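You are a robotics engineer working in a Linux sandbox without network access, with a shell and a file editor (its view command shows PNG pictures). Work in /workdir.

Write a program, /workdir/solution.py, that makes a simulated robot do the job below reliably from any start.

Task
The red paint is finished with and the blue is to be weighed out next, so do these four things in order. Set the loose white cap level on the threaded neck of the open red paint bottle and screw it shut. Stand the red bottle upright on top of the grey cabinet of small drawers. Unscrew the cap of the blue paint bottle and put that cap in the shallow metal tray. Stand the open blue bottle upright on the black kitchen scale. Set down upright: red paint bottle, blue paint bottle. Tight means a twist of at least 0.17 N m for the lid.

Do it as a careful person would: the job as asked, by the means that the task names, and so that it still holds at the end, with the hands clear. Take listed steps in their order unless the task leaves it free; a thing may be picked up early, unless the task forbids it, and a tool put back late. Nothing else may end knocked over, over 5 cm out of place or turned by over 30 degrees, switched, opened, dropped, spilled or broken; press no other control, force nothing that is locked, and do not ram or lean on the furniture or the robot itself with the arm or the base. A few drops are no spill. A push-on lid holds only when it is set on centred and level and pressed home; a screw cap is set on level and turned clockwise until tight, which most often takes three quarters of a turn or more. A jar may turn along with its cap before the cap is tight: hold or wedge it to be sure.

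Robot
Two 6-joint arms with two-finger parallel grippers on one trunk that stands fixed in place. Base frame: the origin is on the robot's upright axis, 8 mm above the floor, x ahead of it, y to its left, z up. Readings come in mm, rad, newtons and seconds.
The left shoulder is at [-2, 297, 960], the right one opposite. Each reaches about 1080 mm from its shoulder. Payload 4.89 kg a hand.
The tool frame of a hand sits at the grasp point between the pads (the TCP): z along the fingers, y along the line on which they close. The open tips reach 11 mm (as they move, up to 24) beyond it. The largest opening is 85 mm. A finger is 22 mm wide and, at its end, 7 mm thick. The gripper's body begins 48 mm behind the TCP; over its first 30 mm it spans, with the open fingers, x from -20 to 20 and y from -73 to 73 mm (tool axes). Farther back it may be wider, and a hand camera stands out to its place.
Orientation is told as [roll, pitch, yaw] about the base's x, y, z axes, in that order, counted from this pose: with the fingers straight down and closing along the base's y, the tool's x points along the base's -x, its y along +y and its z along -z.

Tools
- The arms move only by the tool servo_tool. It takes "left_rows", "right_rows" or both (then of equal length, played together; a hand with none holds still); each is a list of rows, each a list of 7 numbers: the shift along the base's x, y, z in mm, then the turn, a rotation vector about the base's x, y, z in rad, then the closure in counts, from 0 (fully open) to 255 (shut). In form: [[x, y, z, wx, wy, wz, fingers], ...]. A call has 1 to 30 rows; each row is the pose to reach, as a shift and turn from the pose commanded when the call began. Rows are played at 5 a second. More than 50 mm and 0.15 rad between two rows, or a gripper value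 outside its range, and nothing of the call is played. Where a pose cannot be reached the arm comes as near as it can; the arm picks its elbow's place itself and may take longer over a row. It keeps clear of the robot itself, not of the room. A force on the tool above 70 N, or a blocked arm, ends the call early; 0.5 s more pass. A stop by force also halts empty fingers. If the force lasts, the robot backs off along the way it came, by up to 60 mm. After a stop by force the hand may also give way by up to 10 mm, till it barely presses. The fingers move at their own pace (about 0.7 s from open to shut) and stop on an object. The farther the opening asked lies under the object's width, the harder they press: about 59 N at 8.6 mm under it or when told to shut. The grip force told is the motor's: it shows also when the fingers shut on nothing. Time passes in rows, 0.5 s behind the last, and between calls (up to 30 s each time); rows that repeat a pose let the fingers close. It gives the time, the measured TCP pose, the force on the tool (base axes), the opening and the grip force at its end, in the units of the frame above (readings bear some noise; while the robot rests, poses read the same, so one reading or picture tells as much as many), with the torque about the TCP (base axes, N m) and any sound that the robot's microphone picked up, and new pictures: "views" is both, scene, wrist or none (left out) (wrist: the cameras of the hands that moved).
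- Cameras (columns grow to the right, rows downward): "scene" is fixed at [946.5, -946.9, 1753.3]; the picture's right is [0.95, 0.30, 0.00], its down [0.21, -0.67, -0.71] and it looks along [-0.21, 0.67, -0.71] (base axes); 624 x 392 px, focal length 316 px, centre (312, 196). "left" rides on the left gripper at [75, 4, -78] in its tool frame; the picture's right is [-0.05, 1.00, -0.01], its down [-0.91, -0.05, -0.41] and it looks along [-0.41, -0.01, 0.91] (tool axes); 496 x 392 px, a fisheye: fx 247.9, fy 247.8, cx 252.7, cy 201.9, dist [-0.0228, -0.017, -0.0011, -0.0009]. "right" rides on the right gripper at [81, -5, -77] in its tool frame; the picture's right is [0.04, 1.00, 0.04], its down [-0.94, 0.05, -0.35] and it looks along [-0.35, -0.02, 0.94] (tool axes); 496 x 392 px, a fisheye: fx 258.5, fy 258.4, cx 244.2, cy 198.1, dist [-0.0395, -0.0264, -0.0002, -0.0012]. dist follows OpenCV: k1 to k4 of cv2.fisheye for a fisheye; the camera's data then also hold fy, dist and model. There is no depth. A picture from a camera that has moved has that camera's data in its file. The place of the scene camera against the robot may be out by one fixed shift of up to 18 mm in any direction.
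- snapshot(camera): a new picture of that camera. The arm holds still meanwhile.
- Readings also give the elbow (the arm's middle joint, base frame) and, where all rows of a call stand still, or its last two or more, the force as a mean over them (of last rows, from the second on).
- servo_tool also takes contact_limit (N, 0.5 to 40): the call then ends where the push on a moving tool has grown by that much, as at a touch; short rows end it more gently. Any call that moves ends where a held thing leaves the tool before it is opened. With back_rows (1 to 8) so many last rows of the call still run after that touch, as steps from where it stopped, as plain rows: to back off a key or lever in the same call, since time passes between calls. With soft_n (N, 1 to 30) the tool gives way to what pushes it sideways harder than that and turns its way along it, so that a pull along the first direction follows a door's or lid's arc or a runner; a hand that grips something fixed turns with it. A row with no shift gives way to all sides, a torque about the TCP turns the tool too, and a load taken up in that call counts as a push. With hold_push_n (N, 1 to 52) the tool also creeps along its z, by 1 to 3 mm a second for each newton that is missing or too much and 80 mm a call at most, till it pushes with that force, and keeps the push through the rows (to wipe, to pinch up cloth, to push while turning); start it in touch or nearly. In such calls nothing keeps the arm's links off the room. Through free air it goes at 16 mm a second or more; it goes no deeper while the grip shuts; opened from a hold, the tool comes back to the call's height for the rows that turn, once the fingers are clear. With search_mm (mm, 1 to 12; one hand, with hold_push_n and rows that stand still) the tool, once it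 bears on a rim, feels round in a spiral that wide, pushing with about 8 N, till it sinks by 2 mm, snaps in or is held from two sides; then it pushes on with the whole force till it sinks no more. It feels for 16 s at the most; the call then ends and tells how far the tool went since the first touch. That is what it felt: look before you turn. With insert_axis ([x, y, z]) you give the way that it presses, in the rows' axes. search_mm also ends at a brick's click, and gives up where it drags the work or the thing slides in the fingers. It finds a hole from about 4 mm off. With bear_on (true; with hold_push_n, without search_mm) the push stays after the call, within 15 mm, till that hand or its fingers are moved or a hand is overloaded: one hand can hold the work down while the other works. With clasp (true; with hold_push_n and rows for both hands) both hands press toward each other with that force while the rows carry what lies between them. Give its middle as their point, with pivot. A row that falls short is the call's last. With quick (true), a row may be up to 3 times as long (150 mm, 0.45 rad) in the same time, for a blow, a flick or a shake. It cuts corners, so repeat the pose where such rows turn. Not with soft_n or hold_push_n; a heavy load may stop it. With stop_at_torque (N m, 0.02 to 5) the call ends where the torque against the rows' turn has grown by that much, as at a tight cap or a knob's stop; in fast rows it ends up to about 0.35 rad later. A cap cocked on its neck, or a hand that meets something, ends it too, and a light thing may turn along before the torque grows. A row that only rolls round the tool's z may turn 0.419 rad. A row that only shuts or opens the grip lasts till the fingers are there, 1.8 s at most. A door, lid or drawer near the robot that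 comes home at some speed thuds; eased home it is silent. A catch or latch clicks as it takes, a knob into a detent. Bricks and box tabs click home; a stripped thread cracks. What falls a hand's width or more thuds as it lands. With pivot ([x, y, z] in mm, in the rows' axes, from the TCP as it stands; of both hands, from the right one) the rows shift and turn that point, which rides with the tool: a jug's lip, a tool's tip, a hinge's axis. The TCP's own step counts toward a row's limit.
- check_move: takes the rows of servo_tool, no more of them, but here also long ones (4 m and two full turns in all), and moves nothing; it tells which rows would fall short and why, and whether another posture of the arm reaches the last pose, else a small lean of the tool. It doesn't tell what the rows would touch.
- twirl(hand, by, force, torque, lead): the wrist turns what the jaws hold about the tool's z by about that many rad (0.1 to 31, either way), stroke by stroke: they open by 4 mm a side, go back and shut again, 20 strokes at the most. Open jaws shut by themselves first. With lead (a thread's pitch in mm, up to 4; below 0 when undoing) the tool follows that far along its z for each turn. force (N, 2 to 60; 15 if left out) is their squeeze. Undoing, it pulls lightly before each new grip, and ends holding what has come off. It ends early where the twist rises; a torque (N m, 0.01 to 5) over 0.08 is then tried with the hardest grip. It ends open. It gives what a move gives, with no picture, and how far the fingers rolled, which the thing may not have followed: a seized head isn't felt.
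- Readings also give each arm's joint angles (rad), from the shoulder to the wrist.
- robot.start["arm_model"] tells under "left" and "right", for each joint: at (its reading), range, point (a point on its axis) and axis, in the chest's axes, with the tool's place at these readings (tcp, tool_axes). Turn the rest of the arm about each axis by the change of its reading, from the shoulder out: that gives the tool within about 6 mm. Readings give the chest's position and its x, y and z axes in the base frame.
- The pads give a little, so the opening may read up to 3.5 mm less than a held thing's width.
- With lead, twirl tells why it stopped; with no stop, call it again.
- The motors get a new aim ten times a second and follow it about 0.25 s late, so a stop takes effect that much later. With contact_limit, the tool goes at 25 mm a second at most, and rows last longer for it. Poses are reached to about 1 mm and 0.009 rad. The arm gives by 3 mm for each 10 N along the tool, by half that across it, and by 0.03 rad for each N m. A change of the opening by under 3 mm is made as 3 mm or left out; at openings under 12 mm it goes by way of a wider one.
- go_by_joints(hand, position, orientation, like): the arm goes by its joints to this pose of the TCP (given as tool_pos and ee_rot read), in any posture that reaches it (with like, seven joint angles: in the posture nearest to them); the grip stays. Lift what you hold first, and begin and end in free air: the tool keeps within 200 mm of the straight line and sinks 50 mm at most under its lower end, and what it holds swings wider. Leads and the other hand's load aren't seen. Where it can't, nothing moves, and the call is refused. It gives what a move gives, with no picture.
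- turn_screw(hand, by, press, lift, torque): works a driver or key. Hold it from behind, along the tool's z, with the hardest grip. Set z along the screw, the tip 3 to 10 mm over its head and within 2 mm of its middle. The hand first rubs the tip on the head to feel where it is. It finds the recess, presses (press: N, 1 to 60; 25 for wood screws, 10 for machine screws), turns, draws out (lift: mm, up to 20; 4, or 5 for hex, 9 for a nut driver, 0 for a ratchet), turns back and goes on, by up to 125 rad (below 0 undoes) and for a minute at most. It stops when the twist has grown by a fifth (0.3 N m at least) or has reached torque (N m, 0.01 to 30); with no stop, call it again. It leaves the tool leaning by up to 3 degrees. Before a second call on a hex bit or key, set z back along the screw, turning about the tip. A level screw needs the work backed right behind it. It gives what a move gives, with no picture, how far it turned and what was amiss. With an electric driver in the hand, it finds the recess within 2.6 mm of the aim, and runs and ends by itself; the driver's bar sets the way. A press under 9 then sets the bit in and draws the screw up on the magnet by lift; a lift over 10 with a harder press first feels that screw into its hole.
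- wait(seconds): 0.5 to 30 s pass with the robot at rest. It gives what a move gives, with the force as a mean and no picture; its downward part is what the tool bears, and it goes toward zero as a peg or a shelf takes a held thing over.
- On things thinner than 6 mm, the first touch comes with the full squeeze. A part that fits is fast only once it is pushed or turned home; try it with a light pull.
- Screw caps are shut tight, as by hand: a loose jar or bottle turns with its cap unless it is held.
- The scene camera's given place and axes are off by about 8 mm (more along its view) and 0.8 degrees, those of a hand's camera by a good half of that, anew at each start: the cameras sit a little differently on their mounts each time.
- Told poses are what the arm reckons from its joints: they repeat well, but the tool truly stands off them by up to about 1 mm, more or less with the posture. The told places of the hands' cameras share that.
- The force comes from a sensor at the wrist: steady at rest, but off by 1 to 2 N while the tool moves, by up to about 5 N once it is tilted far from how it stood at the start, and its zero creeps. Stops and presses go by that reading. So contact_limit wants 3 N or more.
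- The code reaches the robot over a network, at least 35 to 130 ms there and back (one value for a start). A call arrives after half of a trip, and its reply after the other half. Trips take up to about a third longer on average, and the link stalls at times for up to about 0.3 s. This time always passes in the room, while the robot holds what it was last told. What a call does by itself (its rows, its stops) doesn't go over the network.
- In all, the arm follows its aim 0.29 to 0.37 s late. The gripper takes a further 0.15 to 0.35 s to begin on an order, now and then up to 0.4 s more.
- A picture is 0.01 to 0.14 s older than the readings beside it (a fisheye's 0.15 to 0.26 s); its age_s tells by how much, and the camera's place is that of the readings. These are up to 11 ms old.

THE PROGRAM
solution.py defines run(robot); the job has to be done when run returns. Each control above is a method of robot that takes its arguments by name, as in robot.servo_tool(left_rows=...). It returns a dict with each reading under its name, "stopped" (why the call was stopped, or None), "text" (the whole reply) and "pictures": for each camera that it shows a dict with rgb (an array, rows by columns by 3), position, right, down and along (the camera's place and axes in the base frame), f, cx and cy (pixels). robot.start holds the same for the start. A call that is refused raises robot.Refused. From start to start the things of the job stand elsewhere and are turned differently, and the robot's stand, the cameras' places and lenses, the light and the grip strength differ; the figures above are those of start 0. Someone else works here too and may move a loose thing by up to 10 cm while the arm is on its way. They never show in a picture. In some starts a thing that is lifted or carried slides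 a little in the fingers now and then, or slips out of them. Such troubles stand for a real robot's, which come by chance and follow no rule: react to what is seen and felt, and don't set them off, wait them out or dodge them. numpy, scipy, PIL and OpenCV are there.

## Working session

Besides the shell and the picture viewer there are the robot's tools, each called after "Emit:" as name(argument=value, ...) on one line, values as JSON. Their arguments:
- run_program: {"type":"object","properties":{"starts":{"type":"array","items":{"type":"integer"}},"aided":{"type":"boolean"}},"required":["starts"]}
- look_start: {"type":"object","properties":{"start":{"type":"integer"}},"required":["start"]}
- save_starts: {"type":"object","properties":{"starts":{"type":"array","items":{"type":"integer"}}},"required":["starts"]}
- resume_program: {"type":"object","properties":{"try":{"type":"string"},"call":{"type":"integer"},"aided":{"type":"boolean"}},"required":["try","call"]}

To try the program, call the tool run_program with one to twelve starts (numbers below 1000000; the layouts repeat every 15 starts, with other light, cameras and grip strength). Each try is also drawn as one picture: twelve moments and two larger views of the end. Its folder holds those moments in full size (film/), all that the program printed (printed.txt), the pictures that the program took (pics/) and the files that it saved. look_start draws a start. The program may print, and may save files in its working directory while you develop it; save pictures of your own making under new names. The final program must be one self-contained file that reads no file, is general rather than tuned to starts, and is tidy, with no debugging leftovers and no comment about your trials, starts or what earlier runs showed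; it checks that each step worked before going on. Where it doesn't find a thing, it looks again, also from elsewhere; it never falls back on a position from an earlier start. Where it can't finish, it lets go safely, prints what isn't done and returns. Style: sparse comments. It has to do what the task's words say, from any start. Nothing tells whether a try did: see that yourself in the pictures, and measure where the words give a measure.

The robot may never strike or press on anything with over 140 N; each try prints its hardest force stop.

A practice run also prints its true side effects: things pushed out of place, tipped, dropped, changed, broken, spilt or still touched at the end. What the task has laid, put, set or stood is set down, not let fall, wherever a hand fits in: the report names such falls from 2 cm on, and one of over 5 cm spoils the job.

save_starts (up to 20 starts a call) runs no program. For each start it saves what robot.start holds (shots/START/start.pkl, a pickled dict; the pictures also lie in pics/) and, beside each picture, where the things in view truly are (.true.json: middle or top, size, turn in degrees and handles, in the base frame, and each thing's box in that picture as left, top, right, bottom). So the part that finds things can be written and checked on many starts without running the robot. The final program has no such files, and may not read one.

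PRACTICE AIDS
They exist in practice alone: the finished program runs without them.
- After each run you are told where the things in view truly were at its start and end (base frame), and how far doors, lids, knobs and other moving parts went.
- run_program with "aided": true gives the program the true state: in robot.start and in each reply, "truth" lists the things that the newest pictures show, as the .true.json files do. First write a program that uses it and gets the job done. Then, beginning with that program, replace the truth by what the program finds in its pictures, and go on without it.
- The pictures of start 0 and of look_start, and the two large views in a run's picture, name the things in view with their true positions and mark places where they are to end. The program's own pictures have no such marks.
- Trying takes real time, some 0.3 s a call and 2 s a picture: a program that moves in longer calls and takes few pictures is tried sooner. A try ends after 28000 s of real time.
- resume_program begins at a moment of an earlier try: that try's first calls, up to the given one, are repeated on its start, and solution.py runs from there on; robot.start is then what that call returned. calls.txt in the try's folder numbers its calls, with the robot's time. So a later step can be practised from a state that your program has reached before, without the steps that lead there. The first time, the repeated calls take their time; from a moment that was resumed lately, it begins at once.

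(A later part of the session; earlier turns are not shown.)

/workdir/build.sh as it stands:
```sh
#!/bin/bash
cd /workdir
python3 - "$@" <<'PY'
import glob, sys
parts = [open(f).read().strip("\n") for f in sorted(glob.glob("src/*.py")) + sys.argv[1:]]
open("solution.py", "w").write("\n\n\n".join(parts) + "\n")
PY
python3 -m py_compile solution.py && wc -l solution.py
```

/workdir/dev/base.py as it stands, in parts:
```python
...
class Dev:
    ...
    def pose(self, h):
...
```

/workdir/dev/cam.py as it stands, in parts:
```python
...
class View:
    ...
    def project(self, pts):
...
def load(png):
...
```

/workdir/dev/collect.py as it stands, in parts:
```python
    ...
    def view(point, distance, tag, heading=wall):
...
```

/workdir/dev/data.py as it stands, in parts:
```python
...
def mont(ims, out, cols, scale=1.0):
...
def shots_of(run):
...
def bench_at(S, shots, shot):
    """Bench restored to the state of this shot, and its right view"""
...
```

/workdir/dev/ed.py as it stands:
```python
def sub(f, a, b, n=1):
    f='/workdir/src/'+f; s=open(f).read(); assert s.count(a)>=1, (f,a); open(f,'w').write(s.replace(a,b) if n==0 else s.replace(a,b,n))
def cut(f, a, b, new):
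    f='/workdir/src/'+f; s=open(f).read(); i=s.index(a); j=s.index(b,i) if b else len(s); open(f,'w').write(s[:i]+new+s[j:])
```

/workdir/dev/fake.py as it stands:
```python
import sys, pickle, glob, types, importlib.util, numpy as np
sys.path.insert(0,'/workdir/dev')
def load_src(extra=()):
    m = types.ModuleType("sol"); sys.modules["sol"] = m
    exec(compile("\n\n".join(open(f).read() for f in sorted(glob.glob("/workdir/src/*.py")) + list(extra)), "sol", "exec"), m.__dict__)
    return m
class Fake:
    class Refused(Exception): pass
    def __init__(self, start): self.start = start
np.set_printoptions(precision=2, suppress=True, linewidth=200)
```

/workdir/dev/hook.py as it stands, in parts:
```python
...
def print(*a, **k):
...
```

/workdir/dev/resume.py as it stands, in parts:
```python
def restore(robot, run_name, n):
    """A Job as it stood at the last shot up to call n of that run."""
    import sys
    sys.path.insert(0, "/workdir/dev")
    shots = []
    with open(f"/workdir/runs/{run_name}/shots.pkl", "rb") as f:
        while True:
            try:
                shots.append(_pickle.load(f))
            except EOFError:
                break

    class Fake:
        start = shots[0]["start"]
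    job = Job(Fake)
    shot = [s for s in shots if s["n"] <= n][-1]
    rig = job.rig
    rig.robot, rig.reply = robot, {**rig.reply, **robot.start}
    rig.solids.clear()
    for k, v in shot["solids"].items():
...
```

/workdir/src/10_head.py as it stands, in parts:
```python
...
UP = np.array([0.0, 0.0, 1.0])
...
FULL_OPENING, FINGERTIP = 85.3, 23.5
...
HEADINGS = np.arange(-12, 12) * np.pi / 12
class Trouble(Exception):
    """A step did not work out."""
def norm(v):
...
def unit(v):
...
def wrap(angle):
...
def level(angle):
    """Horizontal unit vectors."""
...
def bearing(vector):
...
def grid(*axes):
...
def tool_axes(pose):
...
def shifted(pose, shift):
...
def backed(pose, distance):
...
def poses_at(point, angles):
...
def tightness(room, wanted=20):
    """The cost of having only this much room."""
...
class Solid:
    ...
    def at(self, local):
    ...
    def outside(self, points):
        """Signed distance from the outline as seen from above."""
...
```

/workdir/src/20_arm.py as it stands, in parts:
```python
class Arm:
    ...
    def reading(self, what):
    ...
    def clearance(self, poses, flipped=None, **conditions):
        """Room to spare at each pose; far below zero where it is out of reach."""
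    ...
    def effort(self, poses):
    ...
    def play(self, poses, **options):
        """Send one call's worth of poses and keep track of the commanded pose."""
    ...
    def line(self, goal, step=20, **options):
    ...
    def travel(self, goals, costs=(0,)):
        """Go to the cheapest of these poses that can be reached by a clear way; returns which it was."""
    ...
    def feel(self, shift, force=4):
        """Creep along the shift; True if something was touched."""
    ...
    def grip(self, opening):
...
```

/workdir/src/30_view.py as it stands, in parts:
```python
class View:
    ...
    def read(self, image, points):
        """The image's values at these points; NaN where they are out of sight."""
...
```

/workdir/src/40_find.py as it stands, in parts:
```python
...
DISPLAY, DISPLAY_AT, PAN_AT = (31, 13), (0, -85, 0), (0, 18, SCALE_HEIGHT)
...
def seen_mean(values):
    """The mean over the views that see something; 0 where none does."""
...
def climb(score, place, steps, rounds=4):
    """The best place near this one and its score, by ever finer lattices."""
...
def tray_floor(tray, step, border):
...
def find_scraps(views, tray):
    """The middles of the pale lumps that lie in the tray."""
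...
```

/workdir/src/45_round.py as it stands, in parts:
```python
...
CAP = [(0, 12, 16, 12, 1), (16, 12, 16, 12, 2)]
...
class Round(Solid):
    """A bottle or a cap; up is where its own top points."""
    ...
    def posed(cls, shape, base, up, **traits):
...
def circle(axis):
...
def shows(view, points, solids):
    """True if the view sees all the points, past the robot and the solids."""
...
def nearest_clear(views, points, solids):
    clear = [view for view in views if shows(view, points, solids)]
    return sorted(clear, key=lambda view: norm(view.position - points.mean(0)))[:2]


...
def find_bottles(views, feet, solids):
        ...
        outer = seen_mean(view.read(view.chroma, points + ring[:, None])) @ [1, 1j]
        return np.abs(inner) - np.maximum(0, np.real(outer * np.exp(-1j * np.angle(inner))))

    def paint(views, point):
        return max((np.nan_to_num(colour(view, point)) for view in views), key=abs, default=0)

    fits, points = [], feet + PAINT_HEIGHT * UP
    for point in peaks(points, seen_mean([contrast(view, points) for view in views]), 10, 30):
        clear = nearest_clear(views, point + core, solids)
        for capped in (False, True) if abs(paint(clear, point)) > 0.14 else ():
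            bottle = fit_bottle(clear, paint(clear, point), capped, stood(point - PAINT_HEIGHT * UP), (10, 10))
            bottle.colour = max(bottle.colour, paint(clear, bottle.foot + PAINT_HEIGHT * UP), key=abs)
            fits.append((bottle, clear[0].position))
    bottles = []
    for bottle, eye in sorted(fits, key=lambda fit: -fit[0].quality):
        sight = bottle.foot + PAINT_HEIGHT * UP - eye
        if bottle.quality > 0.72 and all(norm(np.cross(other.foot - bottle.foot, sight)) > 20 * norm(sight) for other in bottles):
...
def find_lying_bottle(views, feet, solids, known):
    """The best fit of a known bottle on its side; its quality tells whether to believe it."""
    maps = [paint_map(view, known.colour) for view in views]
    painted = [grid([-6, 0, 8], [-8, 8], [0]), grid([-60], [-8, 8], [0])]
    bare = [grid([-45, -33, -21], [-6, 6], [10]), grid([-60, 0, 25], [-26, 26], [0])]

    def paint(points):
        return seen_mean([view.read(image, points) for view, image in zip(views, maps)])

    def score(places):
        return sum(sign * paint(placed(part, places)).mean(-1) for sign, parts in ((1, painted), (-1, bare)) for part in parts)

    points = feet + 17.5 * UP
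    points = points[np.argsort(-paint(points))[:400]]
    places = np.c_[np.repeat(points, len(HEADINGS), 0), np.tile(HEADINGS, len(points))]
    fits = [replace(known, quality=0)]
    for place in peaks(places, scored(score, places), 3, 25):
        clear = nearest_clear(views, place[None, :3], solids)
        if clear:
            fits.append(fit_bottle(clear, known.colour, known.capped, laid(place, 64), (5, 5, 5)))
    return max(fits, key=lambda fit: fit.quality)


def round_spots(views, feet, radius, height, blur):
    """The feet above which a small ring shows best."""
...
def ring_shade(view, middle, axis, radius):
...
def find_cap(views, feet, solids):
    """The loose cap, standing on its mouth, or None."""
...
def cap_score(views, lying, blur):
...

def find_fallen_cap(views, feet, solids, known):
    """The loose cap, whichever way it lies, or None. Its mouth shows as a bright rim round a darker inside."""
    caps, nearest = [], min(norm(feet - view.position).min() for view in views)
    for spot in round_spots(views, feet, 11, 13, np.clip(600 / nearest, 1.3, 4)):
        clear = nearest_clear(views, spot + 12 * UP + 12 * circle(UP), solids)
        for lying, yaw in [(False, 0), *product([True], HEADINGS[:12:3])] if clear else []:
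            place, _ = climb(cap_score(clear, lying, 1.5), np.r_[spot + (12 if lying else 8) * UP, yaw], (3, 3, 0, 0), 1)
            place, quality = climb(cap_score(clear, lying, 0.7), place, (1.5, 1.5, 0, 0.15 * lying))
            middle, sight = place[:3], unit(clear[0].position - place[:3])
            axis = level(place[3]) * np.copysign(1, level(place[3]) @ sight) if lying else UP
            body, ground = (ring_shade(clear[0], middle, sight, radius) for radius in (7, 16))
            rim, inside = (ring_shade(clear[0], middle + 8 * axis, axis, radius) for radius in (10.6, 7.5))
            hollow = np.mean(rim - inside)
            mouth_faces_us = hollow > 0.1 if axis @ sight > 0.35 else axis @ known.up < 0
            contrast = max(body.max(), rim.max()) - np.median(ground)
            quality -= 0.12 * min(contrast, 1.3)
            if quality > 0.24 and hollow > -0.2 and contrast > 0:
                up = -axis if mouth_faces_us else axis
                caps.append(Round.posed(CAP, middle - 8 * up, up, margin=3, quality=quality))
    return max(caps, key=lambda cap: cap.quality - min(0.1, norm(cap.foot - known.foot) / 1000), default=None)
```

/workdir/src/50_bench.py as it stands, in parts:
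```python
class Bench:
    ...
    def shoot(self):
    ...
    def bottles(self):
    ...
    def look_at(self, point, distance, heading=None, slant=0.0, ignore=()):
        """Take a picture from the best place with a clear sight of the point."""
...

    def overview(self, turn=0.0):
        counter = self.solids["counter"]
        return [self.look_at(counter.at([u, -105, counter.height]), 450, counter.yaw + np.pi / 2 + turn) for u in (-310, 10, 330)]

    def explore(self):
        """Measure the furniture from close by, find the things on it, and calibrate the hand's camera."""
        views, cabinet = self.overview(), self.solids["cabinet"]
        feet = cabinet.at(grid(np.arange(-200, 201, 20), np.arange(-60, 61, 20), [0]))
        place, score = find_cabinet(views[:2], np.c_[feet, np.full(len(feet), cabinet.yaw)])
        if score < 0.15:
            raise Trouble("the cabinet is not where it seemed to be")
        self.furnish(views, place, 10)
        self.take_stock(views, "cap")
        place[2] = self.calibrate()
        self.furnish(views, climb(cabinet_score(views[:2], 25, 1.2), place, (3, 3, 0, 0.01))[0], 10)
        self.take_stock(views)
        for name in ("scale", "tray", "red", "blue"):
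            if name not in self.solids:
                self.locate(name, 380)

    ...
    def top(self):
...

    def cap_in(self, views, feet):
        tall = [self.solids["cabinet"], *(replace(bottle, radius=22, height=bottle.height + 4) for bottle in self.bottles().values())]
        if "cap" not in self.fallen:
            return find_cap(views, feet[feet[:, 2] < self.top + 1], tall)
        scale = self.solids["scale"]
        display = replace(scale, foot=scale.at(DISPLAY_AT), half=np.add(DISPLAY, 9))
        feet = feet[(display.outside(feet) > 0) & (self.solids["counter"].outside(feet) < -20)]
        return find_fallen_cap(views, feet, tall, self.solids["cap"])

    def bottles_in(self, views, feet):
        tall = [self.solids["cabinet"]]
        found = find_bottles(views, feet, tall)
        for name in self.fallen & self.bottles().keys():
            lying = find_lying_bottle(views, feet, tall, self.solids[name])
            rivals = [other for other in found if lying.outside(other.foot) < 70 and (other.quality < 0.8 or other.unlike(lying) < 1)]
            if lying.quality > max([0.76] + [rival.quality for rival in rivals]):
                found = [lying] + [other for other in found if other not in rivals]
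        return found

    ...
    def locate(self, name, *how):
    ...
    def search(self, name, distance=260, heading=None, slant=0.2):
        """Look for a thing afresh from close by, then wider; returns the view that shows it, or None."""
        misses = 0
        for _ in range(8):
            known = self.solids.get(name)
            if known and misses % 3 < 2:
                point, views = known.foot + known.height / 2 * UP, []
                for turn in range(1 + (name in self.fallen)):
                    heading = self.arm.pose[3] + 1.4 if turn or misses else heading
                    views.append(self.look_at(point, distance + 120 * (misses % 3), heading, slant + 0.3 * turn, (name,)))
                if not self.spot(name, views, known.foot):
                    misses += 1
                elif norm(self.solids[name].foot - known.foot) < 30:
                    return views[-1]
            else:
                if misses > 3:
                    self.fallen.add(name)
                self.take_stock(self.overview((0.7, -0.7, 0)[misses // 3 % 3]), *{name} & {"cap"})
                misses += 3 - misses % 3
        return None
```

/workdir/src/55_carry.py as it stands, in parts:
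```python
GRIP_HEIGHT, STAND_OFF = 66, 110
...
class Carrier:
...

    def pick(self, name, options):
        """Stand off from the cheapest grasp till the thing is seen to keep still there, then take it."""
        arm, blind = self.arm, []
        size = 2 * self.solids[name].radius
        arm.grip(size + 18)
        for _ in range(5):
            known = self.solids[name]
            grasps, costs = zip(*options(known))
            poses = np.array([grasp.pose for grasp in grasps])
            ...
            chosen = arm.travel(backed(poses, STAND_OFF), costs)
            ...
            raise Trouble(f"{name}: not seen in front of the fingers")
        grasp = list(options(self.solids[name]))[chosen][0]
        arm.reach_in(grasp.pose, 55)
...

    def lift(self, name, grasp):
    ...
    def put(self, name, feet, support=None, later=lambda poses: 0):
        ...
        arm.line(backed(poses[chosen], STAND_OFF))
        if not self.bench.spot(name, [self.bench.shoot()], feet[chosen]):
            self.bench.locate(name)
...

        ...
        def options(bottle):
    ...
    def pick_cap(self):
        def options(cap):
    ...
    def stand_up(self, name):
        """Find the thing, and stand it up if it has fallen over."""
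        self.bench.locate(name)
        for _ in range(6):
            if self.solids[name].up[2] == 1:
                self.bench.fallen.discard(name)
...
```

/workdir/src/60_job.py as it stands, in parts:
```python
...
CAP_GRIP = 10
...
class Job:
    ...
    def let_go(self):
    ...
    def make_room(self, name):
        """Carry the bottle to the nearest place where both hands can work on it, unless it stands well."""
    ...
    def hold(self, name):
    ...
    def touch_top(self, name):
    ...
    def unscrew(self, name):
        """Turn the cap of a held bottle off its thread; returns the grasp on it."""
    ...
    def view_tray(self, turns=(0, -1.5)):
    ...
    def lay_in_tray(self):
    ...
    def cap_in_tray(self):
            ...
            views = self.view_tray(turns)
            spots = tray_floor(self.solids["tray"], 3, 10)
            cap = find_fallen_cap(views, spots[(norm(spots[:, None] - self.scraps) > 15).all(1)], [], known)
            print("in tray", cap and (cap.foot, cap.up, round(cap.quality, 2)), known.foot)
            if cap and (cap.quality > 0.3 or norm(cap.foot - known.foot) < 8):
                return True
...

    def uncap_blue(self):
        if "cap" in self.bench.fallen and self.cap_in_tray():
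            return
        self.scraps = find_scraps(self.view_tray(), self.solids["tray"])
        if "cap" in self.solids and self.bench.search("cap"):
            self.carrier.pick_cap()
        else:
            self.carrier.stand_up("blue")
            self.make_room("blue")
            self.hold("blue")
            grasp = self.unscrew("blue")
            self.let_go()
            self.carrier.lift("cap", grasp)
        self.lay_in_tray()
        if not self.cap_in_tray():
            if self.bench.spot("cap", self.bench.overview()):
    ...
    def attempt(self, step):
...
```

```bash
cd /workdir/dev; cat > t_pairs.py <<'E'
"""all two-view cap searches of the given runs, with the true loose cap"""
from data import *
import sys,os
S=load_src(); UP=S.UP; norm=S.norm
def pairs(run):
    sh=shots_of(run); log=open(f"/workdir/runs/{run}/log.txt").read().split("\n"); n=0; ns=[]; on=False
    for l in log:
        if l[:1].isdigit(): n=int(l.split()[0])
        on|="slipped" in l
        if on and l.startswith("    spot cap"): ns.append(n)
    out=[]; true=None
    for i,s in enumerate(sh):
        T=[t for t in s["reply"].get("truth",[]) if t["name"]=="lid" and t["centre"][2]<860]
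        if T: true=T[0]
        if s["n"] in ns and "look_at" in s["where"]:
            k=3 if "overview" in s["where"] else 2
            fut=[t for x in sh[i:] for t in x["reply"].get("truth",[]) if t["name"]=="lid" and t["centre"][2]<860]
            out.append((run,s["n"],sh[i-k+1:i+1],fut[0] if fut else true))
    return sh,out
if __name__=="__main__":
    ims=[]
    for run,ns in (("024_start42",(141,191,196)),("024_start43",(87,91)),("024_start41",(188,193,205)),("024_start44",(60,))):
        sh,ps=pairs(run)
        for _,n,ss,t in ps:
            if n in ns:
                for s in ss:
                    b,v=bench_at(S,sh,s); x,y=v.project(np.array(t["centre"])).astype(int)
                    ims.append(np.pad(v.rgb,((45,45),(45,45),(0,0)))[y:y+90,x:x+90])
    mont(ims,"/workdir/tmp/m.png",6,2.2)
E
python3 t_pairs.py
```

```text
(no output)
```

View /workdir/tmp/m.png

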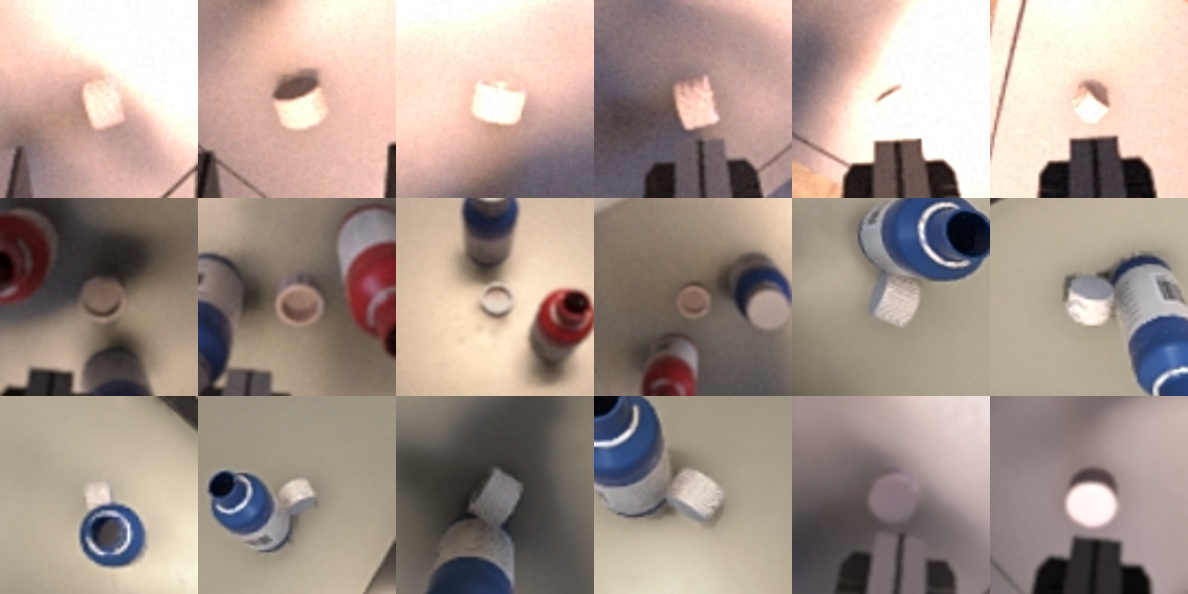

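```bash
cd /workdir/dev; cat > t_pairs2.py <<'E'
from t_pairs import *
from multiprocessing import Pool
from itertools import product
def cands(views, feet, solids, K):
    out, nearest = [], min(norm(feet - view.position).min() for view in views)
    for rank,spot in enumerate(S.round_spots(views, feet, 11, 13, np.clip(600 / nearest, 1.3, 4))):
        pts=spot + 12 * UP + 7 * S.circle(UP)
        clear = sorted([v for v in views if S.shows(v,pts,solids)],key=lambda v:norm(v.position-spot))[:K]
        best=None
        for lying, yaw in [(False, 0), *product([True], S.HEADINGS[:12:3])] if clear else []:
            place, _ = S.climb(S.cap_score(clear, lying, 1.5), np.r_[spot + (12 if lying else 8) * UP, yaw], (3, 3, 0, 0), 1)
            place, q = S.climb(S.cap_score(clear, lying, 0.7), place, (1.5, 1.5, 0, 0.15 * lying))
            if best is None or q>best[1]: best=(place,q,lying)
        if best:
            place,q,lying=best; cs=[]
            for v in clear:
                sight=S.unit(v.position-place[:3]); body,ground=(S.ring_shade(v,place[:3],sight,r) for r in (9,17))
                cs.append(np.nanmedian(body-ground))
            out.append((place,q,lying,len(clear),np.mean(cs),rank))
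    return out
def one(run):
    sh,ps=pairs(run); lines=[]; acc=[]; lastn=0; lastt=None
    for _,n,ss,t in ps[:14]:
        bv=[bench_at(S,sh,s) for s in ss]; b=bv[-1][0]; views=[x[1] for x in bv]
        if lastt!=t["centre"]: acc=[]
        lastt=t["centre"]; acc=(acc+views)[-int(sys.argv[1]):]
        tall=[b.solids["cabinet"],*b.bottles().values()]
        feet=b.feet(4,None if len(ss)==3 else b.solids["cap"].foot,clear_of=("cabinet","tray",*b.bottles())); feet=feet[b.solids["counter"].outside(feet)<-20]
        c=cands(acc,feet,tall,int(sys.argv[1])); f=lambda x:"q%.2f %s v%d c%.2f r%d%s"%(x[1],"L" if x[2] else "S",*x[3:]," scale" if x[0][2]>b.top+15 else "")
        good=[x for x in c if norm(x[0][:3]-t["centre"])<6]; bad=[x for x in c if norm(x[0][:3]-t["centre"])>14]
        lines.append(f"{run[-2:]} {n} {len(ss)}/{len(acc)} t{t['tilt']} | "+(f(max(good,key=lambda x:x[1])) if good else "none")+" | "+(f(max(bad,key=lambda x:x[1])) if bad else ""))
    return "\n".join(lines)
if __name__=="__main__":
    print("\n".join(Pool(2).map(one,["024_start%d"%s for s in (41,42,43,44)],1)))
E
export OMP_NUM_THREADS=1; python3 t_pairs2.py 4 2>&1 | tail -50
```

```text
41 72 3/3 t0 | q0.51 S v2 c0.38 r0 | q0.22 L v2 c0.51 r3 scale
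41 85 2/4 t0 | q0.53 S v3 c0.43 r0 | q0.08 L v3 c-0.02 r9
41 172 3/3 t90 | q0.31 S v3 c0.26 r0 | q0.23 L v1 c-0.27 r8
41 188 2/4 t90 | q0.33 L v4 c0.31 r0 | q0.19 S v3 c0.06 r3
41 193 2/4 t90 | q0.35 L v3 c0.28 r0 | q0.20 S v3 c0.03 r3
41 200 3/4 t90 | none | q0.43 S v3 c1.04 r0 scale
41 205 2/4 t90 | q0.44 L v3 c0.40 r0 | q0.18 L v3 c0.01 r3 scale
41 214 3/4 t90 | q0.30 L v4 c0.27 r0 | q0.25 L v3 c0.06 r3 scale
41 232 2/4 t90 | q0.36 L v4 c0.30 r0 | q0.15 S v1 c0.01 r5
41 237 2/4 t90 | q0.41 L v4 c0.31 r0 | q0.22 L v3 c-0.28 r1 scale
41 244 3/4 t90 | q0.35 L v3 c0.33 r3 | q0.37 L v3 c0.67 r2 scale
41 249 2/4 t90 | q0.41 L v3 c0.28 r0 | q0.15 S v4 c0.13 r6 scale
41 258 3/4 t90 | q0.29 L v4 c0.28 r0 | q0.24 S v4 c0.44 r2 scale
41 276 2/4 t90 | q0.36 L v4 c0.30 r0 | q0.20 L v1 c0.01 r7
42 77 3/3 t180 | q0.36 S v2 c0.16 r0 | q0.27 L v2 c0.41 r3 scale
42 90 2/4 t180 | q0.39 S v3 c0.22 r0 | q0.13 L v2 c-0.00 r3
42 97 2/4 t180 | q0.51 S v4 c0.29 r0 | q0.19 L v1 c-0.08 r2
42 103 2/4 t180 | q0.51 S v4 c0.29 r1 | q0.15 L v4 c-0.04 r5
42 109 2/4 t180 | q0.51 S v4 c0.27 r1 | q0.15 L v4 c-0.03 r5
42 141 2/2 t90 | q0.39 L v2 c0.13 r1 | q0.14 S v2 c-0.11 r2
42 154 2/4 t90 | q0.43 L v4 c0.28 r1 | q0.15 L v4 c-0.07 r8
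42 162 2/4 t90 | q0.46 L v4 c0.39 r0 | q0.15 L v1 c-0.05 r8
42 170 2/4 t90 | q0.46 L v4 c0.38 r0 | q0.16 L v2 c-0.04 r9
42 178 3/4 t90 | q0.35 L v3 c0.18 r4 | q0.29 L v2 c0.41 r0 scale
42 191 2/4 t90 | q0.37 L v3 c0.22 r0 | q0.12 L v2 c-0.02 r3
42 196 2/4 t90 | q0.31 L v4 c0.12 r0 | q0.16 L v2 c-0.02 r2
42 202 3/4 t90 | none | q0.45 L v2 c0.76 r2 scale
42 207 2/4 t90 | none | q0.43 L v3 c0.52 r0 scale
43 73 3/3 t180 | q0.46 S v1 c0.21 r1 | q0.26 L v1 c-0.10 r9
43 87 2/4 t180 | q0.26 S v2 c0.02 r0 | q0.26 S v2 c-0.25 r4
43 91 2/4 t180 | q0.29 S v4 c0.02 r0 | q0.30 S v4 c-0.33 r5
43 100 3/4 t180 | q0.41 S v2 c0.17 r0 | q0.24 L v3 c0.25 r1 scale
43 114 2/4 t180 | q0.25 S v2 c0.04 r0 | q0.31 S v2 c-0.29 r5
43 118 2/4 t180 | q0.29 S v4 c0.01 r0 | q0.30 S v4 c-0.34 r5
43 127 3/4 t180 | q0.42 S v2 c0.17 r0 | q0.24 L v3 c0.27 r1 scale
43 141 2/4 t180 | q0.24 S v2 c0.05 r0 | q0.31 S v2 c-0.30 r5
43 145 2/4 t180 | q0.28 S v4 c0.02 r0 | q0.30 S v4 c-0.35 r5
43 154 3/4 t180 | q0.44 S v2 c0.18 r0 | q0.25 L v1 c-0.10 r9
43 168 2/4 t180 | q0.26 S v2 c0.01 r0 | q0.29 S v2 c-0.29 r4
43 172 2/4 t180 | q0.29 S v4 c0.02 r0 | q0.29 S v4 c-0.34 r6
43 181 3/4 t180 | q0.40 S v2 c0.15 r0 | q0.25 L v1 c-0.10 r9
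44 47 3/3 t0 | q0.41 S v3 c0.28 r0 | q0.27 L v3 c0.40 r3 scale
44 60 2/4 t0 | q0.42 S v4 c0.33 r0 | q0.13 L v1 c-0.09 r3
44 64 2/4 t0 | q0.45 S v4 c0.35 r0 | q0.16 L v1 c-0.01 r2
44 163 3/3 t180 | q0.29 S v2 c0.13 r0 | q0.25 S v3 c0.15 r2 scale
```

```bash
cd /workdir/dev && grep "in tray" ../runs/024_start44/log.txt | cut -c1-150; python3 - <<'E'
from ed import *
cut("45_round.py", "def find_fallen_cap", None, '''def toward_top(view, middle, axis):
    """The evidence that the axis points to a cap's top. Its mouth shows as a bright rim round a darker inside."""
    facing = axis @ unit(view.position - middle)
    rim, inside = (ring_shade(view, middle + np.copysign(8, facing) * axis, axis, radius) for radius in (10.6, 7.5))
    return np.nan_to_num(facing * (0.1 - np.mean(rim - inside))) * (abs(facing) > 0.35)


def find_fallen_cap(views, feet, solids, known):
    """The loose cap, whichever way it lies, or None. On the dark, glinting scale it has to show more clearly."""
    caps, nearest = [], min(norm(feet - view.position).min() for view in views)
    for spot in round_spots(views, feet, 11, 13, np.clip(600 / nearest, 1.3, 4)):
        clear = nearest_clear(views, spot + 12 * UP + 7 * circle(UP), solids)[:3]
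        for lying, yaw in [(False, 0), *product([True], HEADINGS[:12:3])] if clear else []:
            place, _ = climb(cap_score(clear, lying, 1.5), np.r_[spot + (12 if lying else 8) * UP, yaw], (3, 3, 0, 0), 1)
            place, quality = climb(cap_score(clear, lying, 0.7), place, (1.5, 1.5, 0, 0.15 * lying))
            middle, axis = place[:3], level(place[3]) if lying else UP
            body, ground = (seen_mean([ring_shade(view, middle, view.position - middle, radius) for view in clear]) for radius in (9, 17))
            quality += min(0, np.median(body - ground) / 2) - 0.27 * (spot[2] > feet[:, 2].min() + 5)
            if quality > 0.23:
                up = axis * np.copysign(1, sum(toward_top(view, middle, axis) for view in clear) + 0.04 * lying * axis @ known.up)
                caps.append(Round.posed(CAP, middle - 8 * up, up, margin=3, quality=quality))
    return max(caps, key=lambda cap: cap.quality - min(0.06, norm(cap.foot - known.foot) / 2000), default=None)
''')
sub("45_round.py", "points.mean(0)))[:2]", "points.mean(0)))")
sub("45_round.py", "nearest_clear(views, point + core, solids)", "nearest_clear(views, point + core, solids)[:2]")
sub("45_round.py", "nearest_clear(views, place[None, :3], solids)", "nearest_clear(views, place[None, :3], solids)[:2]")
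cut("50_bench.py", "    def cap_in(", "    def bottles_in", '''    def cap_in(self, views, feet):
        cabinet, bottles = self.solids["cabinet"], self.bottles().values()
        if "cap" not in self.fallen:
            bottles = [replace(bottle, radius=22, height=bottle.height + 4) for bottle in bottles]
            return find_cap(views, feet[feet[:, 2] < self.top + 1], [cabinet, *bottles])
        scale = self.solids["scale"]
        display = replace(scale, foot=scale.at(DISPLAY_AT), half=np.add(DISPLAY, 9))
        feet = feet[(display.outside(feet) > 0) & (self.solids["counter"].outside(feet) < -20)]
        return find_fallen_cap(views, feet, [cabinet, *bottles], self.solids["cap"])

''')
sub("50_bench.py", "for turn in range(1 + (name in self.fallen)):", "for turn in range(3 if name in self.fallen else 1):")
sub("50_bench.py", "slant + 0.3 * turn", "slant + 0.25 * turn")
E
cat > t_pairs3.py <<'E'
from t_pairs import *
from multiprocessing import Pool
def one(run):
    sh,ps=pairs(run); out=[]; prev=[]; lastt=None
    for _,n,ss,t in ps:
        bv=[bench_at(S,sh,s) for s in ss]; b=bv[-1][0]; views=[x[1] for x in bv]; b.fallen.add("cap")
        acc=(prev*(lastt==t["centre"])+views)[-3:]; prev=views; lastt=t["centre"]
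        near=len(ss)==3 or norm(b.solids["cap"].foot-t["centre"])<120
        ok=b.spot("cap",acc,None if len(ss)==3 else b.solids["cap"].foot); c=b.solids["cap"]
        d=norm((c.foot-t["centre"])[:2])
        out.append(f"{n}{'o' if len(ss)==3 else ''}:"+(("miss" if near else "-") if not ok else f"FALSE{c.quality:.2f}" if d>8 else f"{t['tilt']}/{np.degrees(np.arccos(c.up[2])):.0f}"+(f"@{np.degrees(S.bearing(c.up)):.0f}" if not c.up[2] else "")))
    return run+" "+" ".join(out)
if __name__=="__main__":
    print("\n".join(Pool(2).map(one,sys.argv[1:],1)))
E
export OMP_NUM_THREADS=1; python3 t_pairs3.py 024_start4{1,2,3,4}
```

```text
PRINT in tray None [ 987.9 -457.   801.6]
PRINT in tray (array([ 992.3, -570.4,  804.6]), array([-0.3,  1. , -0. ]), np.float64(0.3)) [ 987.9 -457.   801.6]
024_start41 72o:0/0 85:0/0 172o:90/0 188:90/90@-102 193:90/90@-101 200o:90/90@-105 205:90/90@-98 214o:90/0 232:90/90@-99 237:90/90@80 244o:90/90@79 249:90/90@84 258o:90/0 276:90/90@-101 281:90/90@81 285:90/90@90 289:90/90@-99 294:90/90@-102 299:90/90@-100 305o:90/90@-101 310:90/90@-96 343o:90/90@-99 361:90/90@-99 366:90/90@-99 376o:90/0
024_start42 77o:180/0 90:180/180 97:180/180 103:180/180 109:180/180 141:90/90@-75 154:90/90@-73 162:90/90@105 170:90/90@108 178o:miss 191:90/90@104 196:90/90@104 202o:miss 207:- 214:- 222o:miss 236:- 245:- 249:- 254:- 260o:miss 265:- 271:- 279o:miss 293:- 302:- 306:- 317o:miss
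024_start43 73o:180/0 87:180/180 91:180/180 100o:180/0 114:180/180 118:180/180 127o:180/0 141:180/0 145:180/180 154o:180/0 168:180/180 172:180/180 181o:180/0
024_start44 47o:0/0 60:0/0 64:0/0 163o:180/0
```

```bash
cd /workdir/dev && cat > t_intray2.py <<'E'
from data import *
import sys,os
from multiprocessing import Pool
S=load_src()
def one(run):
    run=os.path.basename(run); sh=shots_of(run)
    bef=[s for s in sh if s["where"][:2]==["uncap_blue","view_tray"]][-2:]
    aft=[s for s in sh if s["where"][:2]==["uncap_blue","cap_in_tray"]]
    if not aft: return ""
    out=[]; known=bench_at(S,sh,aft[-1])[0].solids["cap"]
    for pair in (bef,aft[:2],aft[2:4]):
        if len(pair)<2: continue
        pair=[bench_at(S,sh,s) for s in pair]
        b=pair[-1][0]; views=[p[1] for p in pair]; b.spot("tray",views,b.solids["tray"].foot); t=b.solids["tray"]
        if not out: scraps=S.find_scraps(views,t)
        spots=S.tray_floor(t,3,15); spots=spots[(S.norm(spots[:,None]-scraps)>15).all(1)]
        c=S.find_fallen_cap(views,spots,[],known)
        out.append("none" if not c else "q%.2f d%d s%d e%d%s"%(c.quality,S.norm(c.foot-known.foot),S.norm((c.foot-scraps)[:,:2]).min(),-t.outside(c.foot),"" if c.up[2] else " L"))
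    return run[-2:]+" "+" | ".join(out)
print("\n".join(Pool(2).map(one,sys.argv[1:],1)))
E
python3 t_intray2.py ../runs/02[23]* ../runs/024_start44
```

```text
22 none | q0.46 d0 s30 e21
23 q0.30 d39 s7 e24 L | q0.58 d2 s12 e28
25 q0.25 d60 s28 e14 | q0.50 d1 s32 e22
26 q0.28 d34 s10 e21 L | q0.46 d2 s14 e32
27 q0.31 d26 s5 e21 L | q0.42 d4 s24 e30
28 q0.28 d40 s3 e23 | q0.57 d0 s12 e25
30 q0.28 d55 s9 e17 L | q0.27 d3 s21 e31 L | q0.42 d2 s22 e34
31 q0.26 d50 s7 e18 L | q0.46 d4 s24 e20
32 q0.25 d45 s37 e16 | q0.64 d1 s20 e32
33 q0.24 d64 s31 e12 L | q0.53 d4 s20 e31
34 none | q0.57 d4 s19 e28
35 none | q0.54 d0 s21 e37

39 none | q0.36 d12 s30 e17 | q0.41 d13 s30 e16
44 none | none | q0.25 d153 s23 e18
```

```bash
cd /workdir/dev && python3 - <<'E'
from ed import *
sub("60_job.py", 'tray_floor(self.solids["tray"], 3, 10)', 'tray_floor(self.solids["tray"], 3, 15)')
sub("60_job.py", "cap.quality > 0.3 or", "cap.quality > 0.35 or")
cut("60_job.py", "    def uncap_blue", "        self.lay_in_tray()\n", '''    def uncap_blue(self):
        stray = "cap" in self.solids and self.bench.search("cap")
        if "cap" in self.solids and not stray and self.cap_in_tray():
            return
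        self.scraps = find_scraps(self.view_tray(), self.solids["tray"])
        if stray:
            self.carrier.pick_cap()
        else:
            self.carrier.stand_up("blue")
            self.make_room("blue")
            self.hold("blue")
            grasp = self.unscrew("blue")
            self.let_go()
            self.carrier.lift("cap", grasp)
''')
cut("50_bench.py", "    def overview", "    def explore", '''    def overview(self, turn=0.0, close=False):
        counter = self.solids["counter"]
        stops, distance = (np.linspace(-400, 400, 6), 300) if close else ((-310, 10, 330), 450)
        return [self.look_at(counter.at([u, -105, counter.height]), distance, counter.yaw + np.pi / 2 + turn) for u in stops]

''')
sub("50_bench.py", "self.overview((0.7, -0.7, 0)[misses // 3 % 3])", "self.overview((0.7, -0.7, 0)[misses // 3 % 3], close=3 <= misses < 6)")
cut("55_carry.py", "    def pick(", "        grasp = list(options", '''    def draw_out(self, name):
        """Draw a low thing a little way out of a tight spot, with the fingertips resting on it."""
        arm, thing = self.arm, self.solids[name]
        ways = level(HEADINGS)
        points = thing.at(grid([-thing.half[0], 0, thing.half[0]], [0], [0]))[:, None] + np.multiply.outer([12, 40, 80], ways)[:, None]
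        room = [solid.outside(points) * (-2 if other == "counter" else 1) for other, solid in self.solids.items() if other != name]
        stroke = 1.6 * thing.radius * ways[np.minimum(room, 90).min((0, 2)).sum(0).argmax()]
        poses = poses_at(thing.foot + thing.height * UP - stroke / 8, grid(HEADINGS, [0, 0.3, 0.6, 0.9, 1.2], HEADINGS[::6]))
        axes = tool_axes(poses)
        poses = shifted(poses, np.einsum("pij,pj->pi", axes, np.sign(axes[:, 2].round(2)) * [11, 7, 0] - FINGERTIP * UP))
        room = np.min([arm.clearance(shifted(poses, shift), ignore=(name,), opening=0, leeway=8) for shift in (0, 14 * UP, stroke)], 0)
        arm.grip(0)
        ready = shifted(poses, stroke + 30 * UP)
        costs = tightness(room + 6) + tightness(arm.clearance(ready), 5) + poses[:, 4] + 0.1 * arm.effort(poses)
        arm.line(shifted(poses[arm.travel(ready, costs)], 14 * UP))
        if arm.feel(-22 * UP):
            arm.line(shifted(arm.pose, stroke), step=2, contact_limit=20)
        arm.line(shifted(arm.pose, 25 * UP), step=8)
        self.bench.locate(name)

    def pick(self, name, options):
        """Stand off from the cheapest grasp till the thing is seen to keep still there, then take it."""
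        arm, blind, size = self.arm, [], 2 * self.solids[name].radius
        for _ in range(8):
            if self.solids[name].height > 50 or min(cost for _, cost in options(self.solids[name])) < 100:
                break
            self.draw_out(name)
        arm.grip(size + 18)
        for _ in range(5):
            known = self.solids[name]
            grasps, costs = zip(*options(known))
            poses = np.array([grasp.pose for grasp in grasps])
            costs += 0.05 * arm.effort(poses) + sum(3 * (np.abs(wrap(poses[:, 3] - heading)) < 0.8) for heading in blind)
            chosen = arm.travel(backed(poses, STAND_OFF), costs)
            if name == "cap" and name in self.bench.fallen:
                break
            if not self.bench.spot(name, [self.bench.shoot()], known.foot):
                blind.append(poses[chosen, 3])
                self.bench.locate(name)
            elif norm(self.solids[name].foot - known.foot) < 8 and self.solids[name].up @ known.up > 0.95:
                break
            if abs(self.solids[name].up[2]) != abs(known.up[2]):
                raise Trouble(f"{name}: it lies otherwise than it seemed to")
        else:
            raise Trouble(f"{name}: not seen in front of the fingers")
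''')
sub("55_carry.py", "        if not self.bench.spot(name, [self.bench.shoot()], feet[chosen]):", "        if name in self.bench.fallen or not self.bench.spot(name, [self.bench.shoot()], feet[chosen]):")
s=open("resume.py").read()
s=s.replace('''    with open(f"/workdir/runs/{run_name}/shots.pkl", "rb") as f:
        while True:
            try:
                shots.append(_pickle.load(f))
            except EOFError:
                break
''','''    import glob
    for name in sorted(glob.glob(f"/workdir/runs/{run_name}/shots*.pkl")):
        with open(name, "rb") as f:
            while True:
                try:
                    shots.append(_pickle.load(f))
                except EOFError:
                    break
''')
open("resume.py","w").write(s)
E
cat > r3.py <<'E'
def run(robot):
    job = restore(robot, "024_start43", 100)
    job.bench.fallen.add("cap")
    print("result:", job.attempt(job.cap_red))
    arm = job.worker
    top = job.touch_top("red")
    arm.grip(42)
    arm.feel((top + CAP_GRIP - arm.pose[2]) * UP, 5)
    arm.grip(0)
    zero, out = arm.reading("moment")[2], []
    for k in range(14):
        arm.play([arm.pose + [0, 0, 0, 0.004 if k < 10 else 0.03, 0, 0]] * 2)
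        out.append(round(float(arm.reading("moment")[2] - zero), 2))
    print("release:", out)
E
cd ..; ./build.sh dev/hook.py dev/resume.py dev/r3.py
```

```text
1811 solution.py
```

Emit:
resume_program(try="024_start43", call=100, aided=true)

```text
start 43: the program ran to its end; ended at 1252 s after 283 calls; force stops 0; side effects: red paint is still touched; red paint/cap is still touched; picture: runs/025_start43/film.png
truly, at the start (base frame, mm): red paint bottle middle [530.0, -540.0, 856.0], turned 115.0 degrees; small parts cabinet top top [649.0, -458.0, 1107.0], turned -90.0 degrees; blue paint bottle middle [464.0, -374.0, 856.0], turned -51.0 degrees; scrap tray middle [508.0, -1086.0, 818.0], turned -96.0 degrees; kitchen scale pan top [429.0, -733.0, 825.0], turned -14.0 degrees; model brick middle [599.0, -419.0, 1042.0], turned 98.0 degrees; top left small parts cabinet drawer middle [643.0, -312.0, 1055.0], slid to 0.0 (shut 0.0, open 125.0); top second small parts cabinet drawer middle [644.0, -409.0, 1055.0], slid to 0.0 (shut 0.0, open 125.0)
truly, at the end (base frame, mm): red paint bottle middle [428.0, -292.0, 856.0], turned 103.0 degrees; small parts cabinet top top [649.0, -458.0, 1107.0], turned -90.0 degrees; blue paint bottle middle [464.0, -374.0, 856.0], turned -51.0 degrees; scrap tray middle [508.0, -1086.0, 818.0], turned -96.0 degrees; kitchen scale pan top [429.0, -733.0, 825.0], turned -14.0 degrees; lid middle [428.0, -292.0, 901.0], turned -161.0 degrees; lid middle [464.0, -374.0, 900.0], turned -51.0 degrees; rubble stone middle [597.0, -322.0, 825.0], turned 9.0 degrees; rubble stone middle [635.0, -314.0, 825.0], turned 79.0 degrees; third left small parts cabinet drawer middle [643.0, -312.0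, 909.0], slid to 0.0 (shut 0.0, open 125.0); bottom left small parts cabinet drawer middle [643.0, -312.0, 836.0], slid to 0.0 (shut 0.0, open 125.0); second left small parts cabinet drawer middle [643.0, -312.0, 982.0], slid to -0.0 (shut 0.0, open 125.0); third second small parts cabinet drawer middle [644.0, -409.0, 909.0], slid to 0.0 (shut 0.0, open 125.0); model brick middle [599.0, -419.0, 1042.0], turned 98.0 degrees; rubble stone middle [671.0, -302.0, 825.0], turned 149.0 degrees; bottom second small parts cabinet drawer middle [644.0, -409.0, 836.0], slid to 0.0 (shut 0.0, open 125.0)
truly, parts that move: top left small parts cabinet drawer slides from 0 (shut) to 125 (open) mm: 0 at the start, 0 to 0 on the way, 0 at the end; top second small parts cabinet drawer slides from 0 (shut) to 125 (open) mm: 0 at the start, 0 to 0 on the way, 0 at the end; top third small parts cabinet drawer slides from 0 (shut) to 125 (open) mm: 0 at the start, 0 to 0 on the way, 0 at the end; second second small parts cabinet drawer slides from 0 (shut) to 125 (open) mm: 0 at the start, 0 to 0 on the way, 0 at the end; second left small parts cabinet drawer slides from 0 (shut) to 125 (open) mm: -0 at the start, -0 to -0 on the way, -0 at the end; second third small parts cabinet drawer slides from 0 (shut) to 125 (open) mm: 0 at the start, 0 to 0 on the way, 0 at the end; top right small parts cabinet drawer slides from 0 (shut) to 125 (open) mm: 0 at the start, 0 to 0 on the way, 0 at the end; third second small parts cabinet drawer slides from 0 (shut) to 125 (open) mm: 0 at the start, 0 to 0 on the way, 0 at the end
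cap_red: cap: it cannot be stood up
result: True
release: [-0.11, -0.11, -0.17, -0.2, -0.19, -0.31, -0.3, -0.29, -0.32, -0.32, -0.32, -0.32, -0.3, -0.29]
```

```bash
cd /workdir; awk '/^[0-9]/{n=$1; w=$3} /PRINT.*: / || /truth lid/ {print n, substr(w,18,22), $0}' runs/025_start43/log.txt | sed 's/  */ /g' | cut -c1-100 | head -30; grep "draw_out>\(line\|feel\|travel\)" runs/025_start43/log.txt | sed 's/cap_red>stand_up>tip_up>pick>//' | cut -c1-90 | head -14
```

```text
2 locate>search>look_at> truth lid0 [ 464. -326. 815.] tilt 180 
79 tip_up>pick>draw_out>l truth lid0 [ 473. -312. 815.] tilt 180 
103 tip_up>put>release>gri truth lid0 [ 500. -468. 815.] tilt 180 
120 tip_up>put>release>gri truth lid0 [ 499. -466. 819.] tilt 90 
137 tip_up>put>release>gri truth lid0 [ 425. -519. 819.] tilt 90 
158 tip_up>put>release>gri truth lid0 [ 427. -516. 815.] tilt 180 
179 tip_up>put>release>gri truth lid0 [ 429. -520. 819.] tilt 90 
198 tip_up>put>release>gri truth lid0 [ 407. -965. 815.] tilt 0 
208 tip_up>put>locate>sear PRINT cap_red: cap: it cannot be stood up
263 PRINT result: True
283 PRINT release: [-0.11, -0.11, -0.17, -0.2, -0.19, -0.31, -0.3, -0.29, -0.32, -0.32, -0.32, -0.32
17 t344 draw_out>travel r 19  [ 409 -341 1000] w 0.0 gf 34 
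18 t349 draw_out>travel r 19  [ 475 -298  873] w 0.0 gf 35 
19 t350 draw_out>line r 4  [ 465 -314  857] w 0.0 gf 35 
20 t354 draw_out>feel r 14  [ 465 -313  842] w 0.0 gf 35 STOP touch
21 t357 draw_out>line r 13  [ 474 -298  842] w 0.0 gf 35 
22 t359 draw_out>line r 6  [ 474 -298  867] w 0.0 gf 35 
51 t456 draw_out>travel r 20  [ 353 -334 1340] w 0.0 gf 35 
52 t461 draw_out>travel r 19  [ 475 -303  877] w 0.0 gf 35 
53 t462 draw_out>line r 4  [ 464 -320  861] w 0.0 gf 35 
54 t466 draw_out>feel r 14  [ 465 -320  845] w 0.0 gf 35 STOP touch
55 t469 draw_out>line r 13  [ 474 -303  845] w 0.0 gf 35 
56 t471 draw_out>line r 6  [ 474 -304  870] w 0.0 gf 35 
63 t496 draw_out>travel r 18  [ 454 -320 1037] w 0.0 gf 35 
64 t500 draw_out>travel r 18  [ 476 -303  877] w 0.0 gf 35 
```

```bash
cd /workdir; awk '/^[0-9]/{n=$1; w=$3} /spot cap/ || /truth (held )?lid/ {print n, $0}' runs/025_start43/log.txt | sed 's/  */ /g; s/spot cap //' | cut -c1-60 | head -42 | paste - - ; grep "draw_out>\(feel\)" runs/025_start43/log.txt | cut -c1-110; cd dev; python3 - <<'E'
from t_pairs import *
sh=shots_of("025_start43"); sh[0]["start"]=shots_of("024_start43")[0]["start"]; ims=[]
for s in sh:
    if 22<s["n"]<50 or 120<s["n"]<131 or 137<s["n"]<149:
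        b,v=bench_at(S,sh,s); t=[t for t in s["reply"]["truth"] if t["name"]=="lid" and t["centre"][2]<860]
        if t and "overview" not in s["where"]:
            x,y=v.project(np.array(t[0]["centre"])).astype(int); ims.append(np.pad(v.rgb,((35,35),(35,35),(0,0)))[y:y+70,x:x+70]); print(s["n"],end=" ")
mont(ims,"/workdir/tmp/m.png",8,2.2)
E
```

```text
2 truth lid0 [ 464. -326. 815.] tilt 180 	16 True [ 462.8 -325.4 807.5] 0.24
28 False [ 462.8 -325.4 807.5] 0.24	35 False [ 462.8 -325.4 807.5] 0.24
42 True [ 465.1 -324.5 807.5] 0.49	50 True [ 464.5 -324.7 807.5] 0.37
62 True [ 465.6 -324.7 807.5] 0.25	74 True [ 463.9 -324.5 807.5] 0.27
79 truth lid0 [ 473. -312. 815.] tilt 180 	86 False [ 463.9 -324.5 807.5] 0.27
93 True [ 473.5 -310.1 807.5] 0.24	100 truth held lid [ 1. -0. 19.] tilt 180 
103 truth lid0 [ 500. -468. 815.] tilt 180 	111 True [ 499.7 -468. 807.5] 0.31
116 truth held lid [ 3. -0. 24.] tilt 180 	117 truth held lid [ 3. 0. 24.] tilt 136 
118 truth held lid [ 2. 0. 24.] tilt 90 	120 truth lid0 [ 499. -466. 819.] tilt 90 
127 True [ 499.5 -465.9 807.5] 0.31	134 truth held lid [ 1. 0. 19.] tilt 89 
137 truth lid0 [ 425. -519. 819.] tilt 90 	147 True [ 425.3 -518.8 807.5] 0.41
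154 truth held lid [-2. -1. 20.] tilt 90 	155 truth held lid [-3. -0. 20.] tilt 142 
156 truth held lid [-2. -0. 20.] tilt 180 	158 truth lid0 [ 427. -516. 815.] tilt 180 
168 True [ 428.4 -514.6 807.5] 0.27	175 truth held lid [-6. 0. 21.] tilt 180 
176 truth held lid [-6. 0. 22.] tilt 135 	177 truth held lid [-5. 0. 22.] tilt 90 
179 truth lid0 [ 429. -520. 819.] tilt 90 	189 True [ 429.2 -519.6 807.5] 0.36
195 truth held lid [ 0. -0. 17.] tilt 89 	196 truth held lid [ 1. 0. 16.] tilt 1 
198 truth lid0 [ 407. -965. 815.] tilt 0 	208 True [ 407.2 -964. 807.5] 0.37
216 True [ 408.1 -966.6 807.5] 0.28	232 True [ 407. -964. 807.5] 0.36
247 True [ 406.7 -965.7 807.5] 0.82	
20 t354 cap_red>stand_up>tip_up>pick>draw_out>feel r 14  [ 465 -313  842] w 0.0 gf 35 STOP touch
54 t466 cap_red>stand_up>tip_up>pick>draw_out>feel r 14  [ 465 -320  845] w 0.0 gf 35 STOP touch
66 t505 cap_red>stand_up>tip_up>pick>draw_out>feel r 14  [ 466 -319  845] w 0.0 gf 34 STOP touch
78 t544 cap_red>stand_up>tip_up>pick>draw_out>feel r 14  [ 467 -313  842] w 0.0 gf 35 STOP touch
24 26 28 30 35 45 48 123 125 127 142 145 147 
```

View /workdir/tmp/m.png

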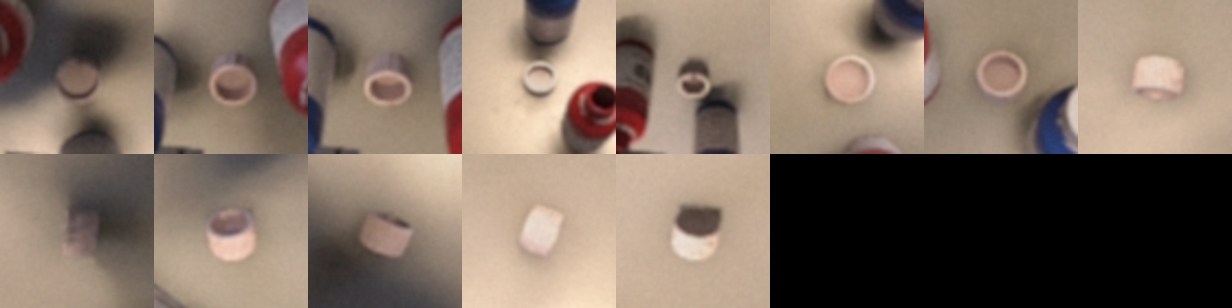

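```bash
cd /workdir/dev && python3 - <<'E'
from ed import *
sub("55_carry.py", '''            arm.line(shifted(arm.pose, stroke), step=2, contact_limit=20)
''', '''            arm.line(shifted(arm.pose, -2.5 * UP))
            arm.line(shifted(arm.pose, stroke), step=2, contact_limit=20)
''')
sub("45_round.py", "0.04 * lying * axis", "0.25 * lying * axis")
sub("55_carry.py", '''        for _ in range(6):
            if self.solids[name].up[2] == 1''', '''        for _ in range(9):
            if self.solids[name].up[2] == 1''')
E
sed -i 's/^DROPS = .*/DROPS = [("shelve_red", "red"), ("uncap_blue", "cap"), ("weigh_blue", "blue")]/' drop.py; cd ..; ./build.sh dev/hook.py dev/drop.py
```

```text
1790 solution.py
```

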